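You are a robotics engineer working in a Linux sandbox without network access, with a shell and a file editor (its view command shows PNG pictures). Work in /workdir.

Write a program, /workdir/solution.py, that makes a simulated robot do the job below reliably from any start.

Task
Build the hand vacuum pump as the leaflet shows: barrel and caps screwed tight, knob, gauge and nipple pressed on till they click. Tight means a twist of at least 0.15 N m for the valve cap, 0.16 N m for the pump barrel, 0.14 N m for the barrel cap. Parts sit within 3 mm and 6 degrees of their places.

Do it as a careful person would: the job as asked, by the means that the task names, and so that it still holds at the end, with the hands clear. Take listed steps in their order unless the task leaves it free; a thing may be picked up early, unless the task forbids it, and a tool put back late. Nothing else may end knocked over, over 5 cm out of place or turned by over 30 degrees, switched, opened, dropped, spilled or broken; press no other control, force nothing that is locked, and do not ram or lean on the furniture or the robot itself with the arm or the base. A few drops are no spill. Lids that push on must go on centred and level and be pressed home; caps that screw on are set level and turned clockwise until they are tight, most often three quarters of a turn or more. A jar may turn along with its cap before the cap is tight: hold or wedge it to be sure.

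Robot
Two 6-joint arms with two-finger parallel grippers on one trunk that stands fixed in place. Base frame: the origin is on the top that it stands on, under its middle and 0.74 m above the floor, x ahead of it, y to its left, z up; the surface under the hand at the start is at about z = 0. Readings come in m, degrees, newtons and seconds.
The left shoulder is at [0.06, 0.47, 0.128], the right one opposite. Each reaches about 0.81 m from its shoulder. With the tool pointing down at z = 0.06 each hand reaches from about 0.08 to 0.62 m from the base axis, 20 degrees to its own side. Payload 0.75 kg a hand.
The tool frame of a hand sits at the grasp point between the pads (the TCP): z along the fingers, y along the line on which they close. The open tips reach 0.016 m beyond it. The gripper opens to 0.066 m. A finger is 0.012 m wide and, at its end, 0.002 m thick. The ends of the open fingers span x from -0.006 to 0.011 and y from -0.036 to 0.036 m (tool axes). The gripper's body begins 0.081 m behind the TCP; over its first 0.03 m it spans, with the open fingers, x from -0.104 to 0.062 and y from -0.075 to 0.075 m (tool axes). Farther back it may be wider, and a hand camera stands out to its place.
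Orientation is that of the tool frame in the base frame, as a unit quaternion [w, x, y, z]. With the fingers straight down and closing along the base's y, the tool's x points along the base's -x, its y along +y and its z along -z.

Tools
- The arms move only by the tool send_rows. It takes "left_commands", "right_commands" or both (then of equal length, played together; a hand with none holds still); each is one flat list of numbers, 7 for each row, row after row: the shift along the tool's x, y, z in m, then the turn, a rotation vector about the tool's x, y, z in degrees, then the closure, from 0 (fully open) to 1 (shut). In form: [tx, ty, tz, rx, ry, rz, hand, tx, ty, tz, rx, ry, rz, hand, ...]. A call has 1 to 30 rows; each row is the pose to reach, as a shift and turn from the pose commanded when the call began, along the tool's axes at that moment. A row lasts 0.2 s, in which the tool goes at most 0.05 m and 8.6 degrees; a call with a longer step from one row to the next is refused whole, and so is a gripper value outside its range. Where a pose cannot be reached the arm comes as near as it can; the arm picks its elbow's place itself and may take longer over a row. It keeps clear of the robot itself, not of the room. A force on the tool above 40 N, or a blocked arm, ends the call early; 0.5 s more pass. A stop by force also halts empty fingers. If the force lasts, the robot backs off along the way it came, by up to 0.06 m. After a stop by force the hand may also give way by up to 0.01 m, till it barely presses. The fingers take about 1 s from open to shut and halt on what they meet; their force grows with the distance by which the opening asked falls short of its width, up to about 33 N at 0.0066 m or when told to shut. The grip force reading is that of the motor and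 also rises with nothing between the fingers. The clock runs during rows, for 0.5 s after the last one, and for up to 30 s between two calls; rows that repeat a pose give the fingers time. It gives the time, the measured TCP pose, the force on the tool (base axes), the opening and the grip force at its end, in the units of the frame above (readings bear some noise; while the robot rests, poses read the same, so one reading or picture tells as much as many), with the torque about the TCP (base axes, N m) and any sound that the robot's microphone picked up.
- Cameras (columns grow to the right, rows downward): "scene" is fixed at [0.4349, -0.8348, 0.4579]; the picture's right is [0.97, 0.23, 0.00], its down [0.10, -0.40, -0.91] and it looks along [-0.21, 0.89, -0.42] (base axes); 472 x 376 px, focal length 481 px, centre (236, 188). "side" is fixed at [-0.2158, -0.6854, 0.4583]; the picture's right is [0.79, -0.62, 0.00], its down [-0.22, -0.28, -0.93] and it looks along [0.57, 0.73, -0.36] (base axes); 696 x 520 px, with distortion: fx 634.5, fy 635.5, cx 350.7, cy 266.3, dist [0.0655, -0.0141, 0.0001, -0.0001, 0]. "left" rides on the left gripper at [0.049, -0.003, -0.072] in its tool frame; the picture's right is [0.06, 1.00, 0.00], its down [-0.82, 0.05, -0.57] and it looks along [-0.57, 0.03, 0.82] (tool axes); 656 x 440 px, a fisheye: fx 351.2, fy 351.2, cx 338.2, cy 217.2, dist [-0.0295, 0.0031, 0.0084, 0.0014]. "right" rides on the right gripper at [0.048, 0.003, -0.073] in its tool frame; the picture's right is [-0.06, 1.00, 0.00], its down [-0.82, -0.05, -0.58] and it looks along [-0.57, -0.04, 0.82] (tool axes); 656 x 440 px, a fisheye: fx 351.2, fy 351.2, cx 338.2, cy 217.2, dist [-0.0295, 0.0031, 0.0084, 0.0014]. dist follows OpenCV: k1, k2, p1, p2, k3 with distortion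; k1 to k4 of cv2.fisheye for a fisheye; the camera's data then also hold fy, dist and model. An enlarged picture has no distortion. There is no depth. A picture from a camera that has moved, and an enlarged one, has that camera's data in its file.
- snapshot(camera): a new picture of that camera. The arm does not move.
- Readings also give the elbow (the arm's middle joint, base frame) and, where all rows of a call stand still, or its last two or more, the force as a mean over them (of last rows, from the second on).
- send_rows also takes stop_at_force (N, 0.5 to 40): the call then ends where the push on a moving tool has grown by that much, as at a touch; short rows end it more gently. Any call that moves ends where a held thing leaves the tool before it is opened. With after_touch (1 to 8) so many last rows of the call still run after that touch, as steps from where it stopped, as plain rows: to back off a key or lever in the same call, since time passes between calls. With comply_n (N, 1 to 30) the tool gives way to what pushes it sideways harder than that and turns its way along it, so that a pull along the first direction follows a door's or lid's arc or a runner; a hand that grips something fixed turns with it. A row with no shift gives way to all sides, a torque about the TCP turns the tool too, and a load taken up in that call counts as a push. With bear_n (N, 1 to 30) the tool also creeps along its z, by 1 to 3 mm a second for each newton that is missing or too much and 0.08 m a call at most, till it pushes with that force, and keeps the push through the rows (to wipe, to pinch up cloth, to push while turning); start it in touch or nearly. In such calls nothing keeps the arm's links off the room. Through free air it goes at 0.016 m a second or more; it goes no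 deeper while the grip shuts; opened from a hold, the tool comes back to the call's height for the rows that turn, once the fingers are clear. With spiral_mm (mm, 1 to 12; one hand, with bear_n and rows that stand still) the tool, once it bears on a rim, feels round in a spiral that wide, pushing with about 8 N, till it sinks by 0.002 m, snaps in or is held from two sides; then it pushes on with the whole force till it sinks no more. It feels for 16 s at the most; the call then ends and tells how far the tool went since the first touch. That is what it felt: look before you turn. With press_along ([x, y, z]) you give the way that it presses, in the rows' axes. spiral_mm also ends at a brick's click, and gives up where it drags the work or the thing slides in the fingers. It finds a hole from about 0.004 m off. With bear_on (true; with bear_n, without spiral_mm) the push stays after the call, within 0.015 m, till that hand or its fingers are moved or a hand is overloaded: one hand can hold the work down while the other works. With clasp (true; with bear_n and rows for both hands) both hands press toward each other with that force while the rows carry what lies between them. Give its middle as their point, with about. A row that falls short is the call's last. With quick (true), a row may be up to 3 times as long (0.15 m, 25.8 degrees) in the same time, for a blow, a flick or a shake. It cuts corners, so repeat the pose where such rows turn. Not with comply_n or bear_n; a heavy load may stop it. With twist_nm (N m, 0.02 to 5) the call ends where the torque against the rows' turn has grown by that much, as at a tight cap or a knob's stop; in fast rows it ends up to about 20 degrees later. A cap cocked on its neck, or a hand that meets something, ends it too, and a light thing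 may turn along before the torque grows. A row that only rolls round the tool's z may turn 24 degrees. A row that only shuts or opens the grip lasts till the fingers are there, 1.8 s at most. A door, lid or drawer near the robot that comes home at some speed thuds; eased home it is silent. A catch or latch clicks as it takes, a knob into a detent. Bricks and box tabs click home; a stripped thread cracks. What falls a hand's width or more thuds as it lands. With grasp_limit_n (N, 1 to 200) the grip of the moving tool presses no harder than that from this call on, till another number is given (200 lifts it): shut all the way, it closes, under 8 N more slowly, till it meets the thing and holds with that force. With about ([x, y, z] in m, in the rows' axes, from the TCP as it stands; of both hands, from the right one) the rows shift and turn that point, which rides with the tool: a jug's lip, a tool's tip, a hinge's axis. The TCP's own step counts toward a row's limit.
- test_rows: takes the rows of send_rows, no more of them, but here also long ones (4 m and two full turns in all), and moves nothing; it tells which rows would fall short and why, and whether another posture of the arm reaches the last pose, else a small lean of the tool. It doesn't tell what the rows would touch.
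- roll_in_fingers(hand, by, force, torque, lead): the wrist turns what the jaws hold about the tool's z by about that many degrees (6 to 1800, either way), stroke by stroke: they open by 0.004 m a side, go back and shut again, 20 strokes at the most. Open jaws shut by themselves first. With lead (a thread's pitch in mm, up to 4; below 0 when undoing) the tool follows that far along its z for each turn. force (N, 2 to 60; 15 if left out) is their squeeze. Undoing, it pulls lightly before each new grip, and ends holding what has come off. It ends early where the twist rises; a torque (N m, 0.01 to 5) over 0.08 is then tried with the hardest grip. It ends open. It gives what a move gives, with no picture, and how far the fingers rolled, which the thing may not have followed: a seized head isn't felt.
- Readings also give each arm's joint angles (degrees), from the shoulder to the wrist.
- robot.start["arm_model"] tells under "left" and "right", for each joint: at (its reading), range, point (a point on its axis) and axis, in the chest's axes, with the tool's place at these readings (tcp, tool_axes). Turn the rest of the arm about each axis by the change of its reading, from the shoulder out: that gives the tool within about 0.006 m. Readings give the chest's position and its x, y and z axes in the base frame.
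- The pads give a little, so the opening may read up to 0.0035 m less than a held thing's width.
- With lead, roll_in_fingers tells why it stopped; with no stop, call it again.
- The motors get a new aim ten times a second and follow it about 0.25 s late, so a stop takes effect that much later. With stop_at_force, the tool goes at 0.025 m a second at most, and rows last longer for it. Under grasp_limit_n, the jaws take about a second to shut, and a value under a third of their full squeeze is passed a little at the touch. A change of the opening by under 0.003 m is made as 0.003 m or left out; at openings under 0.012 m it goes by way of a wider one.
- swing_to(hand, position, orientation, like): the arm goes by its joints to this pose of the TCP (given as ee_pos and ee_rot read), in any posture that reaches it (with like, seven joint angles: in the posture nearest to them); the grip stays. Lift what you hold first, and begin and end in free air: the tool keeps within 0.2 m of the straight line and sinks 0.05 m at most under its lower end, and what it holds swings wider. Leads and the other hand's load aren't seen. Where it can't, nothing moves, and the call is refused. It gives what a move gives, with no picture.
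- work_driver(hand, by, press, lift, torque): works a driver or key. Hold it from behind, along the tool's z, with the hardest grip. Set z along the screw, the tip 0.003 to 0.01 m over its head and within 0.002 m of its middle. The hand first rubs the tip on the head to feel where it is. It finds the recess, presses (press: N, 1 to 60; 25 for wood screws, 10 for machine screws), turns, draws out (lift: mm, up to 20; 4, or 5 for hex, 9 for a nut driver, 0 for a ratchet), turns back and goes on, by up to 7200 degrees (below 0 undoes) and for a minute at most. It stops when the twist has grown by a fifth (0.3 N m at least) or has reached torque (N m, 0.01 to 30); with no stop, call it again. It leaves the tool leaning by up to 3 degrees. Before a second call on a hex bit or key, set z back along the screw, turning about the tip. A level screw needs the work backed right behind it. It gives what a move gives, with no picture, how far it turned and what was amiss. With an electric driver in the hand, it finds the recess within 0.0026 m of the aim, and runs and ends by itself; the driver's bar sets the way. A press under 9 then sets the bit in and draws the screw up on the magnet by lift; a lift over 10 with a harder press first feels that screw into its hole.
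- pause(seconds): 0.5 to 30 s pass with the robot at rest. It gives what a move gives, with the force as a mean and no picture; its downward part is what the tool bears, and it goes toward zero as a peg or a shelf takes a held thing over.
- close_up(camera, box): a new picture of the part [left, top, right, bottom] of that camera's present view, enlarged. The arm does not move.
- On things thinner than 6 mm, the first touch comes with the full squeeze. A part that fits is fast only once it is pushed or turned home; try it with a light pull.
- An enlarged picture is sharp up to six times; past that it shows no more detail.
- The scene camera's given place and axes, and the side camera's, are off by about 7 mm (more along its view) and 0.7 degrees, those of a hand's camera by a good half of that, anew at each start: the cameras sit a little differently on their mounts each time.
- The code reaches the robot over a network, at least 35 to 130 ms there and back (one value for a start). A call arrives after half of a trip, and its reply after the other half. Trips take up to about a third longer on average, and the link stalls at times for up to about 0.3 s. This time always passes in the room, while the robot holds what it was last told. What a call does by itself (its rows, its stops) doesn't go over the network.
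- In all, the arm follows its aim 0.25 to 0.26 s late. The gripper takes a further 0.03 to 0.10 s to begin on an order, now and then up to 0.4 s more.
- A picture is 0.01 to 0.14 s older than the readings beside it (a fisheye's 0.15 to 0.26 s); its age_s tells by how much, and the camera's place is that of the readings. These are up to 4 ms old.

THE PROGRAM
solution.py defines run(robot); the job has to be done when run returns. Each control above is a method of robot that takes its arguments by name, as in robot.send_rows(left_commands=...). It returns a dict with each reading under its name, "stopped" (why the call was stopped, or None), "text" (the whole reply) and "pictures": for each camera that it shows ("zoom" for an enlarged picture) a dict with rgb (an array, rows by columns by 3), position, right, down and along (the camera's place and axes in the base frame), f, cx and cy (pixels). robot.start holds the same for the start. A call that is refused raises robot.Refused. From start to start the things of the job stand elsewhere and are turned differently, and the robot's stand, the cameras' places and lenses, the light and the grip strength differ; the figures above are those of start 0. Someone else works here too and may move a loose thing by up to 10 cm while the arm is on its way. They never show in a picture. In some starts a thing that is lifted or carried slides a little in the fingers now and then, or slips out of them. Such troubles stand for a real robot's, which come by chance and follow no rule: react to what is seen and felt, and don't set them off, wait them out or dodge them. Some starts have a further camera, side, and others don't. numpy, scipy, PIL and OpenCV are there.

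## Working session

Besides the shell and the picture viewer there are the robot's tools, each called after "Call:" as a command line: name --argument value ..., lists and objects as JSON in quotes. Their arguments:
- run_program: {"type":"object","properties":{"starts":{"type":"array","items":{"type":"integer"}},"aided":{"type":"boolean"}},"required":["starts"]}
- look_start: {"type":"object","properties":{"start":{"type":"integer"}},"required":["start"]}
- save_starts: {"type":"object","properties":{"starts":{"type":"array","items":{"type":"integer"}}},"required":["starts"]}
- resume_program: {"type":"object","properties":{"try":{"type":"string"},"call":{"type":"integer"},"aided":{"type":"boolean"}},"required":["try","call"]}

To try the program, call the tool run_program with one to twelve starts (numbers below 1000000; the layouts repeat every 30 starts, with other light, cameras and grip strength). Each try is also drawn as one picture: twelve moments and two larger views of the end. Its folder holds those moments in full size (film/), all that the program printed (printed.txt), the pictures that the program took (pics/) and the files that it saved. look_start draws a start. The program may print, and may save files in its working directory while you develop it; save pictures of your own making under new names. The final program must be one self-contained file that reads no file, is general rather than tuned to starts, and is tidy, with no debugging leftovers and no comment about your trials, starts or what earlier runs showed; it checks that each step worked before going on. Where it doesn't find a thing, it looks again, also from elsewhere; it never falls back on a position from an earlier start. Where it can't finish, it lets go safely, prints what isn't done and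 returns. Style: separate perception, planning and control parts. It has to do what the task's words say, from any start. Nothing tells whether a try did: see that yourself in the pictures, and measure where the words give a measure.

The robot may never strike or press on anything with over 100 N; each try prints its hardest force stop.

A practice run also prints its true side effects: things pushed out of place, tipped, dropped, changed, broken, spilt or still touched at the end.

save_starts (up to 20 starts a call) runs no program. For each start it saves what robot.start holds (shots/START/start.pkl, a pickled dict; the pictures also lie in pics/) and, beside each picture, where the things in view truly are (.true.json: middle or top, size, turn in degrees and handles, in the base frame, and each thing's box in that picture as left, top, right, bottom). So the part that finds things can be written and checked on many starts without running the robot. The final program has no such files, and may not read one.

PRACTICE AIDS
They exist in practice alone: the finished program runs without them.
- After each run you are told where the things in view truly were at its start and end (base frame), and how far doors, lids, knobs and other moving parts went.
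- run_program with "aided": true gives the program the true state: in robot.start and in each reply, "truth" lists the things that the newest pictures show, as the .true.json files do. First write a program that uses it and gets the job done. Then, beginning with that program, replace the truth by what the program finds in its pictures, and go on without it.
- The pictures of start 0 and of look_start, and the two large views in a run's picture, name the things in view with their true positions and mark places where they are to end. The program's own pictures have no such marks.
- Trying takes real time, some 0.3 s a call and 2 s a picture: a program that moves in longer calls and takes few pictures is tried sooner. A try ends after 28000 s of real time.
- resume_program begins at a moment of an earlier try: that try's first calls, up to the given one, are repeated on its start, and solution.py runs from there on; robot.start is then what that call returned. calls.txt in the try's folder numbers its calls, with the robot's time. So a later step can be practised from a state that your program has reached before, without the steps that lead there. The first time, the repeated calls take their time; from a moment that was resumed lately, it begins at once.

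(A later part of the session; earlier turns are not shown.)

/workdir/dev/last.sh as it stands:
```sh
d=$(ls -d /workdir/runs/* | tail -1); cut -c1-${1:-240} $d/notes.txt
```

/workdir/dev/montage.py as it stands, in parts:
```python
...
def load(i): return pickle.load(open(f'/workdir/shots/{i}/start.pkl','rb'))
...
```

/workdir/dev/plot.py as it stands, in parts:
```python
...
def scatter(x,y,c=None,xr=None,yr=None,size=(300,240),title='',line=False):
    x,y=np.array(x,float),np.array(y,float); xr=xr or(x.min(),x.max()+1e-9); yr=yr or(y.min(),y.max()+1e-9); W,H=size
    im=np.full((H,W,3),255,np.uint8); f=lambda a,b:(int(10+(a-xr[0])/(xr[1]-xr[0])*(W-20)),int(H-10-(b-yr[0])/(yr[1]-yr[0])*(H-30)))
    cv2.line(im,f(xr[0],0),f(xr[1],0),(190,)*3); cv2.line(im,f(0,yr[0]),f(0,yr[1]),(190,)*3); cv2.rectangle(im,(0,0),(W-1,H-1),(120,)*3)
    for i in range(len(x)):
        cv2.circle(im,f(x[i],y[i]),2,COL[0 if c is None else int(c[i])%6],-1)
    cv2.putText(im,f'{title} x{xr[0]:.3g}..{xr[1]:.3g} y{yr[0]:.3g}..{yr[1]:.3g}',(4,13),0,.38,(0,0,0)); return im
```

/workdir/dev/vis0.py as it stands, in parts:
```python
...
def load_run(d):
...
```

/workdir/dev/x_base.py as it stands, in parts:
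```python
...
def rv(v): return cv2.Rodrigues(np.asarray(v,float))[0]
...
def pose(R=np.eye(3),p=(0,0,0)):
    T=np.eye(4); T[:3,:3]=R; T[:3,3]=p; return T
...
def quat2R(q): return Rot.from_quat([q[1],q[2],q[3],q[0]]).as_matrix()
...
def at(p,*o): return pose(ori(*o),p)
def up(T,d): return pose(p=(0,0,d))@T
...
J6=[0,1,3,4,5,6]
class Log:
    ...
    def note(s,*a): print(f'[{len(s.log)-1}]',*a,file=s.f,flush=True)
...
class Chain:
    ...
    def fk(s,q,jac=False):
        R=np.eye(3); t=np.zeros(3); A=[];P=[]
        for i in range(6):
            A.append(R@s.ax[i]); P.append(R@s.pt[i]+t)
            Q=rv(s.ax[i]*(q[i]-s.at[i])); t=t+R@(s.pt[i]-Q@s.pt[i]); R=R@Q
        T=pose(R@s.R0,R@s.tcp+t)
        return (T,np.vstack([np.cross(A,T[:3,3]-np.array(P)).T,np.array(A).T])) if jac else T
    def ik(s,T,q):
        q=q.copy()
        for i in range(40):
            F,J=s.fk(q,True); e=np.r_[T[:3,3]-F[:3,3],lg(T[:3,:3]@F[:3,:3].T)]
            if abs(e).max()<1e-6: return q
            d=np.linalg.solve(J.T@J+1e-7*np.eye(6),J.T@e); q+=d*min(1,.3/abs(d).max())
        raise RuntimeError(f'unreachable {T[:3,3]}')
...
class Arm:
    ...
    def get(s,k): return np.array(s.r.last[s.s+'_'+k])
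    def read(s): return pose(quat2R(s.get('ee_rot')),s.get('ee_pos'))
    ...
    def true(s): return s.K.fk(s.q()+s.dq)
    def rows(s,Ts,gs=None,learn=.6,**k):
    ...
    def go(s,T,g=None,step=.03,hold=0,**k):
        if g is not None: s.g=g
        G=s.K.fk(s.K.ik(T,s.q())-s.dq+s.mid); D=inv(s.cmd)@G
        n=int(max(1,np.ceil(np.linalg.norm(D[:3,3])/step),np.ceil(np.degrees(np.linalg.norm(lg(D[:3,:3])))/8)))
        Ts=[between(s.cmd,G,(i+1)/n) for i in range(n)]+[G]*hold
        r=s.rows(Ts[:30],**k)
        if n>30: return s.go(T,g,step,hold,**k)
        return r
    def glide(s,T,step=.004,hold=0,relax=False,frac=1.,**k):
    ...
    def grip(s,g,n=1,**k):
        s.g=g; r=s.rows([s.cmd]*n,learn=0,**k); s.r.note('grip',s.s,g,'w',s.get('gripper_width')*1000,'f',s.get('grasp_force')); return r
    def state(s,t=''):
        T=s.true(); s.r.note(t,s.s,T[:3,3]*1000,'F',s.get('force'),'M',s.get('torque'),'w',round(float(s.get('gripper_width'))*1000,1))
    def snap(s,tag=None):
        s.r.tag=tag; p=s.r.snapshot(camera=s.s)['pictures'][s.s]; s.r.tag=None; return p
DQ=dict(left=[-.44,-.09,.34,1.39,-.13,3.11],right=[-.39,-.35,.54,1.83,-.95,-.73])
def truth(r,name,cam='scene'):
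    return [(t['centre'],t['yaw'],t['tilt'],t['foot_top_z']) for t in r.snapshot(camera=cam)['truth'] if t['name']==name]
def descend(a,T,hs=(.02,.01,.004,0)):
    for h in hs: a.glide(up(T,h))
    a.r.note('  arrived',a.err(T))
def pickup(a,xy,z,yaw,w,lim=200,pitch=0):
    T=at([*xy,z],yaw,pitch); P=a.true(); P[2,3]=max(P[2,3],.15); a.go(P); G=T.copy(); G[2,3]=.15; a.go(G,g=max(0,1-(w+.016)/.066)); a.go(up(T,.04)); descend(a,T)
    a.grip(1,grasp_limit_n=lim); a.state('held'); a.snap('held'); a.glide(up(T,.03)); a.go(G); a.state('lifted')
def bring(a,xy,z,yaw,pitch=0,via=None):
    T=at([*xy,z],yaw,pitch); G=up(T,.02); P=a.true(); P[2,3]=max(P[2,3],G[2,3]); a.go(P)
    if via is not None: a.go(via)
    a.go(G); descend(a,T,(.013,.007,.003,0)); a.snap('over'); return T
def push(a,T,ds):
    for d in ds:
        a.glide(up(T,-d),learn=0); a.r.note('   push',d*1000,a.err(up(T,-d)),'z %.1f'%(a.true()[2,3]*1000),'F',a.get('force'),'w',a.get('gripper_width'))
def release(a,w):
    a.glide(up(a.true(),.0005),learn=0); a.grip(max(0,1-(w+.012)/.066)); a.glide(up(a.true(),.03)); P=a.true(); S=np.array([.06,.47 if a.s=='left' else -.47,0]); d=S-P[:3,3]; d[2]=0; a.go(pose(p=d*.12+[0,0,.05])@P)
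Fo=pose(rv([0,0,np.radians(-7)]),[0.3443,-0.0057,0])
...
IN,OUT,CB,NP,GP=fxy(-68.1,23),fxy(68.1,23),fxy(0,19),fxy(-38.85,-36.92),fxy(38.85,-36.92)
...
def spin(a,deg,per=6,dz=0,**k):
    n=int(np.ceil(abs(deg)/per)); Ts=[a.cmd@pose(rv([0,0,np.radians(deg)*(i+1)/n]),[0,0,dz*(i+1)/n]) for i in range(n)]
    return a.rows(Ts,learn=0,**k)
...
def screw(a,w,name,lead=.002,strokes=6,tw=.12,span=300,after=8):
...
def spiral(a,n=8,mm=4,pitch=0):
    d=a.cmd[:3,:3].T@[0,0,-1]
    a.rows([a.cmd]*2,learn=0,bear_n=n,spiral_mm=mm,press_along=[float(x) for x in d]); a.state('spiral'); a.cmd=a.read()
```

```bash
sh /workdir/dev/last.sh 330
```

```text
[8]   arrived [-1.28 -0.27 -0.20  0.15  0.35  0.12]
[9] grip left 1 w 22.2 f 33.4
[9] held left [ 265.73  213.53   33.50] F [ 0.40 -1.30  4.90] M [ 0.14  0.05 -0.04] w 22.2
[12] lifted left [ 266.72  215.08  145.06] F [ 0.60  0.30 -5.60] M [-0.06  0.01 -0.09] w 22.2
[13] [([0.267, 0.216, 0.129], -90.0, 1, [0.116, 0.142])]
[19]   arrived [ 0.45  0.60 -0.27  0.04 -0.08 -0.01]
[21]    push 4.0 [ 0.46  0.32  1.53 -0.26 -0.20  0.11] z 63.3 F [ 5.90 -8.50  7.50] w 0.0222
[22] [([0.351, 0.014, 0.047], -91.0, 0, [0.034, 0.06])]
[23] send_rows >> the left tool went since the first touch: [-0.0038, -0.0017, -0.0103] | stopped in row 2 (left hand): it sank and bears again, or is held from two sides; the commanded pose is now the measured one
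[23] STOP stopped in row 2 (left hand): it sank and bears again, or is held from two sides; the commanded pose is now the measured one
[23] spiral left [ 346.20   11.88   53.03] F [-3.50  5.80 -2.50] M [-0.05 -0.20  0.05] w 22.2
[24] [([0.347, 0.013, 0.037], -90.0, 6, [0.023, 0.052])]
[26] grip left 0.4545454545454545 w 36.3 f 0.0
[29] [([0.347, 0.013, 0.037], -90.0, 6, [0.023, 0.052])]
[37]   arrived [-0.29 -0.48 -0.82 -0.33  0.17  0.28]
[38] grip right 1 w 29.4 f 33.4
[38] held right [ 269.75 -182.30   32.81] F [ 0.70  3.00  5.80] M [-0.23  0.10  0.08] w 29.4
[41] lifted right [ 268.45 -184.35  140.21] F [-0.90  0.30 -6.50] M [ 0.04 -0.10 -0.03] w 29.4
[42] [([0.269, -0.185, 0.133], -90.0, 1, [0.112, 0.154])]
[48]   arrived [-0.22 -0.24  0.12 -0.11 -0.10  0.15]
[50]    push 5.0 [-0.50 -0.16  0.62 -0.26 -0.06  0.12] z 75.6 F [ 1.40  1.60  4.50] w 0.0294
[51]    push 10.0 [-0.56 -0.39  0.43 -0.26 -0.06  0.10] z 70.4 F [ 0.30  1.90  3.60] w 0.0294
[52]    push 14.0 [-0.82  0.50 -2.45 -0.41  0.26 -0.05] z 63.6 F [-1.70 -2.60  6.80] w 0.0294
[53]    push 18.0 [-0.68  0.76  1.48 -0.08  0.00  0.25] z 63.5 F [ 3.50  9.70  2.90] w 0.0294
[54]    push 21.0 [-0.78  0.86  4.49  0.03  0.08  0.11] z 63.5 F [-1.10  0.10 11.70] w 0.0294
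[55] [([0.348, 0.013, 0.055], -80.0, 0, [0.034, 0.076])]
[57] grip right 0.3484848484848486 w 43.2 f 0.0
[60] [([0.348, 0.013, 0.055], -80.0, 0, [0.034, 0.076])]
[68]   arrived [ 0.52  0.85  0.61 -0.06  0.21  0.14]
[69] grip right 1 w 41.099999999999994 f 33.0
[69] held right [ 446.42 -277.26   64.21] F [ 1.90  2.80  5.60] M [-0.16  0.17 -0.08] w 41.1
[72] lifted right [ 443.17 -278.96  141.15] F [-0.10 -1.60 -7.40] M [ 0.07 -0.09 -0.04] w 41.1
[73] [([0.443, -0.281, 0.127], -90.0, 1, [0.081, 0.172])]
[79]   arrived [ 1.11 -0.41  0.54  0.02  0.13  0.13]
[81]    push 6.0 [ 1.37 -0.30 -1.26  0.29 -0.08 -0.18] z 132.7 F [ 2.70  4.00  2.60] w 0.0408
[82]    push 12.0 [ 1.28 -0.33  2.24  0.34 -0.21 -0.06] z 130.2 F [ 2.60  1.40  3.00] w 0.0408
[83]    push 22.0 [ 1.05 -0.30  1.56  0.32 -0.25  0.04] z 119.6 F [ 2.20  0.70  2.90] w 0.0408
[84]    push 32.0 [ 1.19  0.05  3.66  0.20 -0.31  0.08] z 111.7 F [ 2.70  1.50  3.70] w 0.0408
[85]    push 40.0 [ 0.44 -0.10  3.89  0.25 -0.17  0.07] z 103.9 F [ 2.00  2.00  2.60] w 0.0408
[86]    push 44.0 [ 0.37  0.26  3.49  0.29 -0.27  0.04] z 99.5 F [ 1.50  2.10  3.20] w 0.0408
[87]    push 48.0 [-0.66  0.30  2.43  0.64 -0.22  0.04] z 94.4 F [ 1.20  3.60  3.00] w 0.0408
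[88]    push 52.0 [-0.56  0.59  6.42  0.73 -0.30 -0.17] z 94.4 F [-5.30 -8.70  1.10] w 0.0408
[89] [([0.347, 0.012, 0.078], -57.0, 1, [0.033, 0.123])]
[90] send_rows >> the right tool went since the first touch: [0.0001, 0.0, -0.007] | stopped in row 2 (right hand): it sank and bears again, or is held from two sides; the commanded pose is now the measured one
[90] STOP stopped in row 2 (right hand): it sank and bears again, or is held from two sides; the commanded pose is now the measured one
[90] spiral right [ 347.78   17.73   86.28] F [ 1.50  2.80  2.40] M [ 0.01  0.03 -0.03] w 40.2
[91] [([0.348, 0.015, 0.07], -52.0, 4, [0.023, 0.118])]
[92] grip right 0 w 66.0 f 0.0
[94] [([0.346, 0.013, 0.069], -52.0, 0, [0.024, 0.114])]
[101]   arrived [ 0.02  0.07  0.47 -0.11 -0.06  0.30]
[102] grip right 1 w 41.099999999999994 f 32.8
[104] stroke 295 -> 159.4 [ 346.14   14.43   83.50] F [ 3.60  7.30  0.30] M [ 0.10 -0.28  0.16] [([0.346, 0.013, 0.068], 15.0, 0, [0.023, 0.113])]
[105] grip right 0.16666666666666685 w 54.9 f 0.0
[107] grip right 1 w 41.099999999999994 f 33.0
[109] stroke 300 -> 159.3 [ 345.53   11.93   80.40] F [ 5.10  8.60 -0.90] M [ 0.06 -0.23  0.16] [([0.346, 0.012, 0.066], 77.0, 0, [0.021, 0.111])]
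[110] grip right 0.16666666666666685 w 55.199999999999996 f 0.0
[112] grip right 1 w 41.4 f 32.3
[114] stroke 300 -> 159.1 [ 345.73   15.21   82.41] F [ 1.80  3.40  0.50] M [-0.24 -0.21  0.15] [([0.346, 0.012, 0.064], 140.0, 0, [0.019, 0.109])]
[115] grip right 0.16666666666666685 w 55.199999999999996 f 0.1
[117] grip right 1 w 41.4 f 32.5
[118] send_rows >> stopped in row 19 (right hand): the torque grew by the amount asked; the commanded pose is now the measured one
[118] STOP stopped in row 19 (right hand): the torque grew by the amount asked; the commanded pose is now the measured one
[119] stroke 300 -> 58.0 [ 346.31   14.39   81.88] F [  6.10  12.50   5.10] M [-0.23  0.17 -0.39] [([0.346, 0.012, 0.063], -58.0, 0, [0.018, 0.108])]
[120]   turn 59.2 lag 1.86 [ 346.31   14.39   81.88] F [ 4.90  8.10  3.30] M [-0.22  0.18  0.40] 0.0414
[121]   turn 62.2 lag 1.90 [ 346.32   14.39   81.89] F [-4.10 -8.40  0.00] M [ 0.10 -0.04  0.45] 0.0414
[122] [([0.346, 0.012, 0.063], -63.0, 0, [0.018, 0.108])]
[123] grip right 0.1 w 59.4 f 0.1
```

```bash
cd /workdir; python - <<'E'
import pickle
s=pickle.load(open('runs/018_start10/log.pkl','rb'))[0][2]
open('dev/x_model10.py','w').write(f"MODEL={s['arm_model']!r}\n")
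E
cat > dev/x7.py <<'E'
def main(r):
    r.note(list(r.start.keys())); r.start.setdefault('arm_model',MODEL)
    a=Arm(r,'right',DQ['right']); l=Arm(r,'left',DQ['left'])
    CB=np.array([.346,.0122])
    name='piston'
    pickup(a,(.446,-.182),.004+.055,35,.012,pitch=25); r.note(truth(r,name,'right'))
    T=bring(a,CB,.112+.055,55,25)
    push(a,T,(.006,.012,.02,.028,.034,.038)); r.note(truth(r,name,'right')); spiral(a);  r.note(truth(r,name,'right'))
    release(a,.012); r.note(truth(r,name,'right')); a.snap('piston'); a.go(at([.3,-.15,.2],45,25))
    name='barrel cap'
    pickup(a,(.358,-.278),.004+.019,35,.052,pitch=25); r.note(truth(r,name,'right'))
    T=bring(a,CB,.155+.019,55,25)
    push(a,T,(.006,.012,.02,.028,.036,.042,.046,.05,.054)); r.note(truth(r,name,'right')); spiral(a);  r.note(truth(r,name,'right'))
    a.grip(0); a.glide(up(a.true(),.02)); r.note(truth(r,name,'right')); a.snap('bcap'); a.go(at([.3,-.06,.17],55,25));  a.go(at([.25,-.25,.2],45,25))
    T=at([*CB,.115],-55)@pose(rv([0,0,np.radians(-140)])); l.go(at([.25,.2,.19],-55),g=0); l.go(pose(T[:3,:3],[.3,.1,.18]));  l.go(up(T,.06)); descend(l,T,(.02,.01,0,0)); l.grip(1)
    screw(l,.052,name,after=2); l.grip(0); spin(l,l.get('joint angles')[6],20); l.glide(up(l.true(),.06)); l.go(at([.25,.2,.19],-55))
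    name='pump knob'
    pickup(a,(.358,-.182),.004+.028,35,.041,pitch=25); r.note(truth(r,name,'right'))
    T=bring(a,CB,.155+.028,55,25)
    push(a,T,(.004,.008,.012,.016,.02,.026,.032,.038)); r.note(truth(r,name,'right'),truth(r,'piston','right'))
    release(a,.041); r.note(truth(r,name,'right'),truth(r,'piston','right')); a.snap('knob'); a.go(at([.3,-.15,.2],45,25))
E
cat dev/x_base.py dev/x_model10.py dev/x7.py > solution.py
```

```text
(no output)
```

Call:
resume_program --try "018_start10" --call 127 --aided true

```text
start 10: the program ran to its end; ended at 376 s after 141 calls; force stops 0; side effects: none; picture: runs/019_start10/film.png
truly, at the start (base frame, m): pump foot middle [0.344, -0.006, 0.018], turned -7.0 degrees; air filter middle [0.267, 0.214, 0.017], turned -91.0 degrees; inlet valve middle [0.355, 0.213, 0.017], turned -91.0 degrees; outlet valve middle [0.443, 0.212, 0.017], turned -91.0 degrees; piston spring middle [0.27, -0.182, 0.025], turned -90.0 degrees; piston middle [0.446, -0.182, 0.041], turned -90.0 degrees; valve cap middle [0.326, 0.462, 0.015], turned -173.0 degrees; valve cap middle [0.356, 0.309, 0.019], turned -91.0 degrees; pump barrel middle [0.446, -0.278, 0.049], turned -90.0 degrees; barrel cap middle [0.358, -0.278, 0.014], turned -90.0 degrees; pump knob middle [0.358, -0.182, 0.021], turned -90.0 degrees; vacuum gauge middle [0.27, -0.278, 0.019], turned -90.0 degrees; hose nipple middle [0.444, 0.308, 0.021], turned -91.0 degrees; pump barrel tray middle [0.37, -0.23, 0.006], turned -90.0 degrees; pump valve tray middle [0.368, 0.261, 0.006], turned -91.0 degrees; hand pump leaflet middle [0.627, 0.31, 0.133], turned -90.0 degrees
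truly, at the end (base frame, m): pump foot middle [0.344, -0.005, 0.018], turned -6.0 degrees; air filter middle [0.346, 0.014, 0.037], turned -89.0 degrees; inlet valve middle [0.355, 0.213, 0.017], turned -91.0 degrees; outlet valve middle [0.443, 0.212, 0.017], turned -91.0 degrees; piston spring middle [0.347, 0.015, 0.055], turned -80.0 degrees; piston middle [0.346, 0.014, 0.115], turned -71.0 degrees; valve cap middle [0.326, 0.462, 0.015], turned -173.0 degrees; valve cap middle [0.356, 0.309, 0.019], turned -91.0 degrees; pump barrel middle [0.346, 0.014, 0.063], turned -65.0 degrees; barrel cap middle [0.346, 0.014, 0.106], turned -129.0 degrees; pump knob middle [0.347, 0.014, 0.157], turned -69.0 degrees; vacuum gauge middle [0.273, -0.282, 0.019], turned -89.0 degrees; hose nipple middle [0.444, 0.308, 0.021], turned -91.0 degrees; pump barrel tray middle [0.372, -0.232, 0.006], turned -89.0 degrees; pump valve tray middle [0.368, 0.261, 0.006], turned -91.0 degrees; hand pump leaflet middle [0.627, 0.31, 0.133], turned -90.0 degrees
```

```bash
sh /workdir/dev/last.sh 330
```

```text
[0] ['stopped', 'text', 'time_s', 'left_ee_pos', 'left_ee_rot', 'left_force', 'left_torque', 'left_gripper_width', 'left_grasp_force', 'left_joint angles', 'left_elbow', 'right_ee_pos', 'right_ee_rot', 'right_force', 'right_torque', 'right_gripper_width', 'right_grasp_force', 'right_joint angles', 'right_elbow', "right joints al
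[7]   arrived [-0.74 -0.45  0.09  0.04 -0.13  0.03]
[8] grip right 1 w 10.8 f 33.2
[8] held right [ 444.46 -182.34   57.58] F [ 1.10 -1.50  3.50] M [ 0.06  0.01 -0.05] w 10.8
[11] lifted right [ 443.54 -183.33  139.91] F [-0.50  0.70 -6.80] M [-0.02 -0.12 -0.07] w 10.8
[12] [([0.446, -0.184, 0.123], -90.0, 1, [0.087, 0.16])]
[18]   arrived [ 0.16  0.73  1.37 -0.10  0.07  0.05]
[20]    push 6.0 [-0.08  0.87  1.70  0.14  0.03  0.19] z 162.7 F [  5.50  10.40   2.60] w 0.0108
[21]    push 12.0 [ 0.08  1.70  5.93  0.81 -0.29  0.24] z 160.9 F [  1.70   4.30  12.30] w 0.0108
[22]    push 20.0 [ 0.73  3.13 13.96  1.54 -0.69  0.18] z 161.0 F [-0.50 -1.00 12.90] w 0.0108
[23]    push 28.0 [ 0.69  3.54 21.68  2.36 -1.21  0.06] z 160.7 F [-2.60 -2.00 17.30] w 0.0108
[24]    push 34.0 [ 1.45  4.68 24.61  2.89 -1.47 -0.00] z 157.6 F [-0.20 -0.70  8.40] w 0.0108
[25]    push 38.0 [ 1.40  4.03 21.52  2.69 -1.49  0.30] z 150.5 F [-4.20 -3.10 16.20] w 0.0108
[26] [([0.348, 0.016, 0.134], -71.0, 9, [0.094, 0.173])]
[27] send_rows >> the right tool went since the first touch: [-0.0027, -0.0034, -0.0127] | stopped in row 2 (right hand): it sank and bears again, or is held from two sides; the commanded pose is now the measured one
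[27] STOP stopped in row 2 (right hand): it sank and bears again, or is held from two sides; the commanded pose is now the measured one
[27] spiral right [ 344.56   13.13  137.83] F [ 1.40  2.20  1.60] M [ 0.09  0.00  0.04] w 10.8
[28] [([0.346, 0.013, 0.122], -69.0, 0, [0.086, 0.159])]
[30] grip right 0.6363636363636364 w 23.7 f 0.0
[33] [([0.346, 0.013, 0.122], -69.0, 0, [0.086, 0.159])]
[42]   arrived [ 0.00 -0.15 -0.18 -0.06  0.14  0.06]
[43] grip right 1 w 50.7 f 33.0
[43] held right [ 358.11 -278.11   22.33] F [ 1.40  3.00  3.80] M [ 0.00  0.16 -0.02] w 50.7
[46] lifted right [ 356.37 -279.88  143.04] F [-0.40 -0.30 -6.30] M [ 0.01 -0.14 -0.04] w 50.7
[47] [([0.358, -0.281, 0.135], -89.0, 1, [0.124, 0.146])]
[53]   arrived [ 0.43 -0.55  0.05  0.03 -0.12 -0.05]
[55]    push 6.0 [ 0.47 -0.49 -0.34 -0.01  0.02 -0.22] z 167.7 F [-1.00 -2.10  1.60] w 0.0507
[56]    push 12.0 [ 0.11  0.26  1.58  0.12 -0.23  0.25] z 163.6 F [ 1.70  2.90  3.60] w 0.0507
[57]    push 20.0 [ 0.66  0.90  0.17  0.00 -0.13 -0.06] z 154.2 F [-0.80  0.10  2.60] w 0.0507
[58]    push 28.0 [ 1.13  2.83  5.92  0.67 -0.48  0.04] z 151.9 F [  1.30   6.90  10.50] w 0.0507
[59]    push 36.0 [-0.01  1.48  3.04  0.45 -0.10  0.13] z 141.0 F [ 1.10  3.30  4.30] w 0.0507
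[60]    push 42.0 [-0.07  1.02  3.44  0.50 -0.16 -0.06] z 135.4 F [ 0.30  4.10  4.60] w 0.0507
[61]    push 46.0 [-0.25  1.11  3.14  0.28 -0.03  0.03] z 131.1 F [ 0.40  3.30  3.90] w 0.0507
[62]    push 50.0 [-0.50  0.56  2.66  0.44 -0.11  0.06] z 126.7 F [ 1.60  5.30  6.40] w 0.051
[63]    push 54.0 [-0.60  0.75  6.26  0.45 -0.07 -0.09] z 126.3 F [ 1.50  3.00  8.40] w 0.051
[64] [([0.347, 0.013, 0.117], -69.0, 1, [0.106, 0.128])]
[65] send_rows >> the right tool went since the first touch: [-0.0005, 0.0004, -0.005] | stopped in row 2 (right hand): it sank and bears again, or is held from two sides; the commanded pose is now the measured one
[65] STOP stopped in row 2 (right hand): it sank and bears again, or is held from two sides; the commanded pose is now the measured one
[65] spiral right [ 344.64   13.46  121.43] F [ 0.20 -0.90  1.30] M [ 0.20 -0.01  0.06] w 50.7
[66] [([0.346, 0.012, 0.112], -72.0, 0, [0.102, 0.122])]
[67] grip right 0 w 65.69999999999999 f 0.1
[69] [([0.346, 0.012, 0.112], -72.0, 0, [0.102, 0.122])]
[79]   arrived [-0.09  0.17 -0.69  0.01 -0.02 -0.20]
[80] grip left 1 w 50.4 f 32.9
[82] stroke 300 -> -159.5 [ 343.68   14.57  113.12] F [-0.60 -1.00 -0.40] M [ 0.01  0.11  0.10] [([0.346, 0.014, 0.111], -12.0, 0, [0.101, 0.121])]
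[83] grip left 0.030303030303030276 w 64.5 f 0.1
[85] grip left 1 w 50.4 f 33.1
[87] stroke 300 -> -159.2 [ 344.59   14.08  112.51] F [ 3.20 -6.80 -0.10] M [-0.12  0.07  0.16] [([0.346, 0.014, 0.109], 49.0, 0, [0.099, 0.119])]
[88] grip left 0.030303030303030276 w 64.5 f 0.0
[90] grip left 1 w 50.4 f 33.0
[92] stroke 300 -> -159.5 [ 345.89   13.38  112.71] F [-0.20  0.70  0.40] M [ 0.15  0.05  0.15] [([0.346, 0.014, 0.108], 109.0, 0, [0.098, 0.118])]
[93] grip left 0.030303030303030276 w 64.19999999999999 f 0.0
[95] grip left 1 w 50.7 f 32.9
[96] send_rows >> stopped in row 21 (left hand): the torque grew by the amount asked; the commanded pose is now the measured one
[96] STOP stopped in row 21 (left hand): the torque grew by the amount asked; the commanded pose is now the measured one
[97] stroke 300 -> -93.8 [ 344.70   13.27  111.54] F [-0.20  2.50 -0.10] M [ 0.31  0.08 -0.33] [([0.346, 0.014, 0.106], -125.0, 0, [0.096, 0.116])]
[98]   turn -95.1 lag -1.71 [ 344.70   13.28  111.44] F [ 1.00 -2.10 -0.50] M [ 0.43  0.08  0.32] 0.0507
[99]   turn -98.0 lag -1.89 [ 344.60   13.28  111.44] F [ 0.50 -2.50  1.20] M [ 0.46  0.10  0.39] 0.0507
[100] [([0.346, 0.014, 0.106], -129.0, 0, [0.096, 0.116])]
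[101] grip left 0 w 65.69999999999999 f 0.0
[111]   arrived [-0.29 -0.50  0.49 -0.09 -0.03  0.03]
[112] grip right 1 w 38.1 f 32.5
[112] held right [ 356.80 -182.51   31.88] F [ 0.30  0.30  3.80] M [ 0.05  0.13 -0.15] w 38.1
[115] lifted right [ 358.54 -184.84  141.14] F [-0.20 -0.60 -6.30] M [ 0.05 -0.07 -0.06] w 38.1
[116] [([0.36, -0.185, 0.131], -89.0, 1, [0.114, 0.149])]
[122]   arrived [-0.89  1.39  0.19  0.52 -0.15  0.20]
[124]    push 4.0 [-1.51  0.21  1.06  0.01  0.16 -0.02] z 180.1 F [ 0.70  5.10  4.30] w 0.0381
[125]    push 8.0 [-0.99 -0.02  1.45 -0.09  0.11 -0.06] z 176.4 F [ 1.40  3.40  4.70] w 0.0381
[126]    push 12.0 [-0.36  0.85  3.17  0.12 -0.10  0.12] z 174.2 F [ 0.70  2.50  5.50] w 0.0381
[127]    push 16.0 [-0.15  1.14  7.08  0.26 -0.12  0.08] z 174.1 F [-0.30  3.00  8.20] w 0.0381
[128]    push 20.0 [ 0.00  2.26 10.60  1.03 -0.66  0.15] z 173.6 F [  2.80   7.30  12.10] w 0.0381
[129]    push 26.0 [ 0.03  2.13 16.02  1.47 -0.53 -0.36] z 173.0 F [  2.40   3.90  13.30] w 0.0381
[130]    push 32.0 [ 0.37  2.97 21.34  2.06 -1.05 -0.09] z 172.3 F [  0.50   4.50  16.60] w 0.0381
[131]    push 38.0 [-0.09  3.22 23.25  2.07 -1.23  0.27] z 168.2 F [-1.80  0.10 14.90] w 0.0381
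[133] [([0.348, 0.016, 0.157], -69.0, 1, [0.139, 0.175])] [([0.346, 0.015, 0.116], -71.0, 2, [0.078, 0.153])]
[135] grip right 0.1969696969696969 w 53.1 f 0.0
[139] [([0.347, 0.014, 0.157], -69.0, 1, [0.14, 0.175])] [([0.346, 0.014, 0.115], -71.0, 1, [0.079, 0.152])]
```

```bash
cd /workdir; head -3 runs/019_start10/calls.txt; tail -2 runs/019_start10/calls.txt; cat > dev/x8.py <<'E'
def bear(a,n,rows=10,**k):
    d=a.cmd[:3,:3].T@[0,0,-1]
    a.rows([a.cmd]*rows,learn=0,bear_n=n,press_along=[float(x) for x in d],**k); a.state('bear %s'%n)
def main(r):
    r.start.setdefault('arm_model',MODEL)
    a=Arm(r,'right',DQ['right']); l=Arm(r,'left',DQ['left'])
    CB=np.array([.346,.014]); Fo=pose(rv([0,0,np.radians(-6.3)]),[0.344,-0.005,0]); f=lambda x,y:(Fo@[x/1000,y/1000,0,1])[:2]; NP,GP=f(-38.85,-36.92),f(38.85,-36.92)
    name='pump knob'
    a.grip(1); T=bring(a,CB+[.003,.004],.175+.017,55,20)
    push(a,T,(.004,))
    for n in(12,18,24,30): bear(a,n); r.note(truth(r,name,'right'),truth(r,'piston','scene'))
    a.cmd=a.read(); a.glide(up(a.true(),.02)); a.go(at([.3,-.15,.2],45,25))
    name='vacuum gauge'
    pickup(a,(.273,-.282),.004+.028,35,.041,pitch=35); r.note(truth(r,name,'right'))
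    T=bring(a,GP,.038+.028,100,35,via=at([GP[0],GP[1]-.04,.12],100,35))
    push(a,T,(.004,.008,.012,.016,.02)); r.note(truth(r,name,'right'))
    for n in(8,14,20,28): bear(a,n); r.note(truth(r,name,'right'))
    a.cmd=a.read(); a.grip(0); a.glide(up(a.true(),.01)); a.go(at([GP[0],GP[1]-.08,.12],100,35)); r.note(truth(r,name,'right')); a.go(at([.3,-.2,.2],45,25))
E
cat dev/x_base.py dev/x_model10.py dev/x8.py > solution.py
```

```text
1 2.6 s send_rows
2 3.4 s send_rows
3 5.3 s send_rows
267 375.0 s snapshot
268 376.3 s send_rows
```

View /workdir/runs/019_start10/film.png

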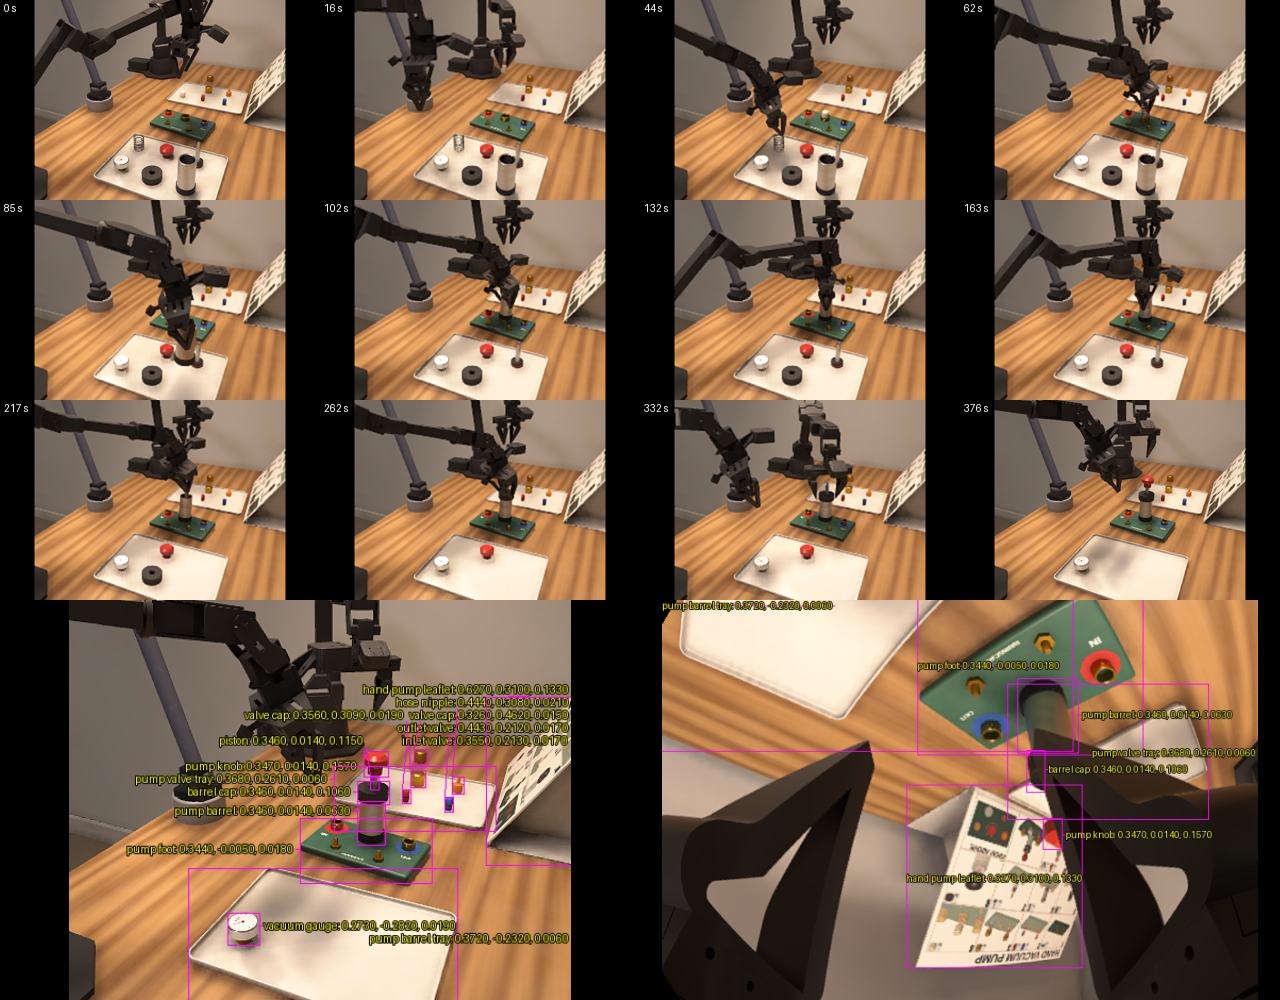

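Call:
resume_program --try "019_start10" --call 268 --aided true

```text
start 10: the program ran to its end; ended at 442 s after 62 calls; force stops 0; side effects: none; picture: runs/020_start10/film.png
truly, at the start (base frame, m): pump foot middle [0.344, -0.006, 0.018], turned -7.0 degrees; air filter middle [0.267, 0.214, 0.017], turned -91.0 degrees; inlet valve middle [0.355, 0.213, 0.017], turned -91.0 degrees; outlet valve middle [0.443, 0.212, 0.017], turned -91.0 degrees; piston spring middle [0.27, -0.182, 0.025], turned -90.0 degrees; piston middle [0.446, -0.182, 0.041], turned -90.0 degrees; valve cap middle [0.326, 0.462, 0.015], turned -173.0 degrees; valve cap middle [0.356, 0.309, 0.019], turned -91.0 degrees; pump barrel middle [0.446, -0.278, 0.049], turned -90.0 degrees; barrel cap middle [0.358, -0.278, 0.014], turned -90.0 degrees; pump knob middle [0.358, -0.182, 0.021], turned -90.0 degrees; vacuum gauge middle [0.27, -0.278, 0.019], turned -90.0 degrees; hose nipple middle [0.444, 0.308, 0.021], turned -91.0 degrees; pump barrel tray middle [0.37, -0.23, 0.006], turned -90.0 degrees; pump valve tray middle [0.368, 0.261, 0.006], turned -91.0 degrees; hand pump leaflet middle [0.627, 0.31, 0.133], turned -90.0 degrees
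truly, at the end (base frame, m): pump foot middle [0.344, -0.005, 0.018], turned -6.0 degrees; inlet valve middle [0.355, 0.213, 0.017], turned -91.0 degrees; outlet valve middle [0.443, 0.212, 0.017], turned -91.0 degrees; piston spring middle [0.347, 0.015, 0.055], turned -80.0 degrees; piston middle [0.346, 0.015, 0.113], turned -71.0 degrees; valve cap middle [0.326, 0.462, 0.015], turned -173.0 degrees; valve cap middle [0.356, 0.309, 0.019], turned -91.0 degrees; pump barrel middle [0.346, 0.014, 0.063], turned -65.0 degrees; barrel cap middle [0.346, 0.014, 0.106], turned -129.0 degrees; pump knob middle [0.346, 0.015, 0.153], turned -69.0 degrees; vacuum gauge middle [0.38, -0.046, 0.039], turned -25.0 degrees; hose nipple middle [0.444, 0.308, 0.021], turned -91.0 degrees; pump barrel tray middle [0.372, -0.232, 0.006], turned -89.0 degrees; pump valve tray middle [0.368, 0.261, 0.006], turned -91.0 degrees; hand pump leaflet middle [0.627, 0.31, 0.133], turned -90.0 degrees; dishcloth middle [0.322, -0.571, 0.018], its own corners [[0.313, -0.483, 0.003], [0.255, -0.606, 0.001], [0.365, -0.666, 0.001], [0.408, -0.457, 0.001]], 29% lying open
```

```bash
sh /workdir/dev/last.sh 330
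```

```text
[1] grip right 1 w 0.0 f 21.7
[7]   arrived [ 1.04 -0.48  1.33  0.12 -0.14 -0.08]
[9]    push 4.0 [ 0.86  0.98  4.86  0.74 -0.35 -0.02] z 192.9 F [  4.40   7.40  10.70] w 0.0
[10] send_rows >> heard: snap
[10] bear 12 right [ 349.90   19.79  189.30] F [  4.40   5.20  15.70] M [-0.24  0.14  0.05] w 0.0
[12] [([0.347, 0.016, 0.153], -69.0, 3, [0.135, 0.172])] [([0.346, 0.015, 0.113], -71.0, 2, [0.076, 0.15])]
[13] bear 18 right [ 350.25   19.97  189.23] F [  2.50   1.80  24.00] M [-0.25  0.25  0.07] w 0.0
[15] [([0.347, 0.017, 0.153], -69.0, 4, [0.134, 0.172])] [([0.346, 0.015, 0.113], -71.0, 2, [0.075, 0.15])]
[16] bear 24 right [ 350.38   21.51  189.34] F [ 1.30 -0.10 30.00] M [-0.30  0.36  0.12] w 0.0
[18] [([0.348, 0.017, 0.153], -69.0, 4, [0.134, 0.172])] [([0.346, 0.015, 0.113], -71.0, 2, [0.075, 0.15])]
[19] bear 30 right [ 350.87   25.78  189.82] F [  0.60   0.50  36.90] M [-0.29  0.35  0.08] w 0.0
[21] [([0.348, 0.021, 0.154], -69.0, 6, [0.134, 0.174])] [([0.347, 0.018, 0.114], -70.0, 4, [0.076, 0.152])]
[30]   arrived [-1.33  0.74  0.28  0.29 -0.01  0.48]
[31] grip right 1 w 38.1 f 33.2
[31] held right [ 272.03 -281.98   31.85] F [-4.30 -1.80  2.60] M [-0.09 -0.03 -0.11] w 38.1
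[34] lifted right [ 274.71 -284.26  138.96] F [-0.10 -0.40 -7.30] M [ 0.03 -0.08  0.06] w 38.1
[35] [([0.276, -0.285, 0.127], -89.0, 1, [0.112, 0.142])]
[42]   arrived [ 0.02 -0.12 -0.36 -0.08 -0.06  0.08]
[44]    push 4.0 [-0.12 -0.17  0.52 -0.02 -0.09 -0.12] z 62.5 F [ 2.00  2.10  4.10] w 0.0381
[45]    push 8.0 [ 0.75  0.19  0.51  0.01  0.11 -0.50] z 58.5 F [ 1.80  2.10  3.70] w 0.0381
[46]    push 12.0 [ 0.61  0.47  0.10  0.01  0.18 -0.23] z 54.1 F [-0.60  0.00  2.40] w 0.0381
[47]    push 16.0 [ 0.64  0.94  3.60  0.20  0.01 -0.21] z 53.6 F [-0.50 -2.20  6.80] w 0.0381
[48]    push 20.0 [ 0.81  0.80  7.41  0.59  0.08 -0.13] z 53.4 F [ 0.70 -2.00 10.40] w 0.0381
[49] [([0.38, -0.045, 0.04], -24.0, 0, [0.025, 0.054])]
[50] bear 8 right [379.49 -45.16  53.41] F [-0.70 -2.10  9.50] M [-0.26  0.09  0.11] w 38.1
[51] [([0.38, -0.045, 0.04], -24.0, 0, [0.025, 0.054])]
[52] bear 14 right [379.54 -45.09  53.22] F [-2.70 -5.80 15.20] M [-0.22  0.17  0.16] w 38.1
[53] [([0.38, -0.045, 0.04], -24.0, 0, [0.025, 0.054])]
[54] bear 20 right [379.51 -44.75  53.02] F [ -5.20 -10.30  21.10] M [-0.29  0.39  0.13] w 38.1
[55] [([0.38, -0.045, 0.039], -24.0, 1, [0.024, 0.055])]
[56] send_rows >> heard: snap
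[56] bear 28 right [379.16 -42.73  48.42] F [ -9.60 -16.00  29.00] M [-0.25  0.57  0.25] w 38.1
[57] [([0.38, -0.045, 0.039], -25.0, 1, [0.024, 0.053])]
[58] grip right 0 w 65.4 f 0.1
[61] [([0.38, -0.046, 0.039], -25.0, 0, [0.024, 0.053])]
```

```bash
cd /workdir; cat > dev/k1.py <<'E'
import sys; sys.path.insert(0,'dev')
from x_base import *; from plot import *
X=[];Y=[];C=[]
st=pickle.load(open('runs/018_start10/log.pkl','rb'))[0][2]
for k,run in enumerate(('017','018','019')):
    L=pickle.load(open(f'runs/{run}_start10/log.pkl','rb'))
    for n,a,r,t in L:
        if 'cmd' not in r or r['stopped'] or 'bear_n' in a: continue
        s,T=r['cmd']; K=Chain(st,s); q=K.ik(pose(quat2R(r[s+'_ee_rot']),r[s+'_ee_pos']),np.radians(r[s+'_joint angles'])[J6])
        try: c=K.ik(T,q)
        except: continue
        J=K.fk(q,True)[1]; X.append(np.degrees(c-q)); Y.append(-J.T@np.r_[r[s+'_force'],r[s+'_torque']]); C.append(s=='left')
X=np.array(X);Y=np.array(Y)
cv2.imwrite('dev/img/a.png',np.hstack([scatter(X[:,j],Y[:,j],C,size=(230,260),title=f'j{j}') for j in range(6)]))
for j in range(6): print(j,np.polyfit(X[:,j],Y[:,j],1),1/np.polyfit(Y[:,j],X[:,j],1)[0],'Nm/rad',np.degrees(np.sqrt(Y[:,j].var()/X[:,j].var())))
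E
python dev/k1.py; python - <<'E'
import sys; sys.path.insert(0,'dev')
from vis0 import *
L,V=load_run('runs/005_start10')
F=[x for x in V if x['tag']=='fingers']
print([(x['cam'],x['i']) for x in F])
ims=[x['pic']['rgb'] for x in F if x['cam']=='right']
g=lambda im:(255*(im/255.)**.55).astype(np.uint8)
cv2.imwrite('dev/img/b.png',np.hstack([g(ims[0]),g(ims[-1])])[:,:,::-1])
E
```

```text
0 [ 0.91 -0.07] 2.5231294547917136 Nm/rad 86.9804817339898
1 [ 1.88  0.35] 5.448505212614571 Nm/rad 183.58665702520346
2 [ 2.02  0.62] 7.447152766079939 Nm/rad 222.4931626984058
3 [ 0.19 -0.03] 2.659119876491091 Nm/rad 40.199689636445285
4 [ 0.55  0.53] 27.134321975286646 Nm/rad 221.58042815092298
5 [ 0.17 -0.01] 0.28712501742992835 Nm/rad 12.507746742527583
[('right', 101), ('right', 103), ('right', 105), ('right', 107), ('right', 109)]
```

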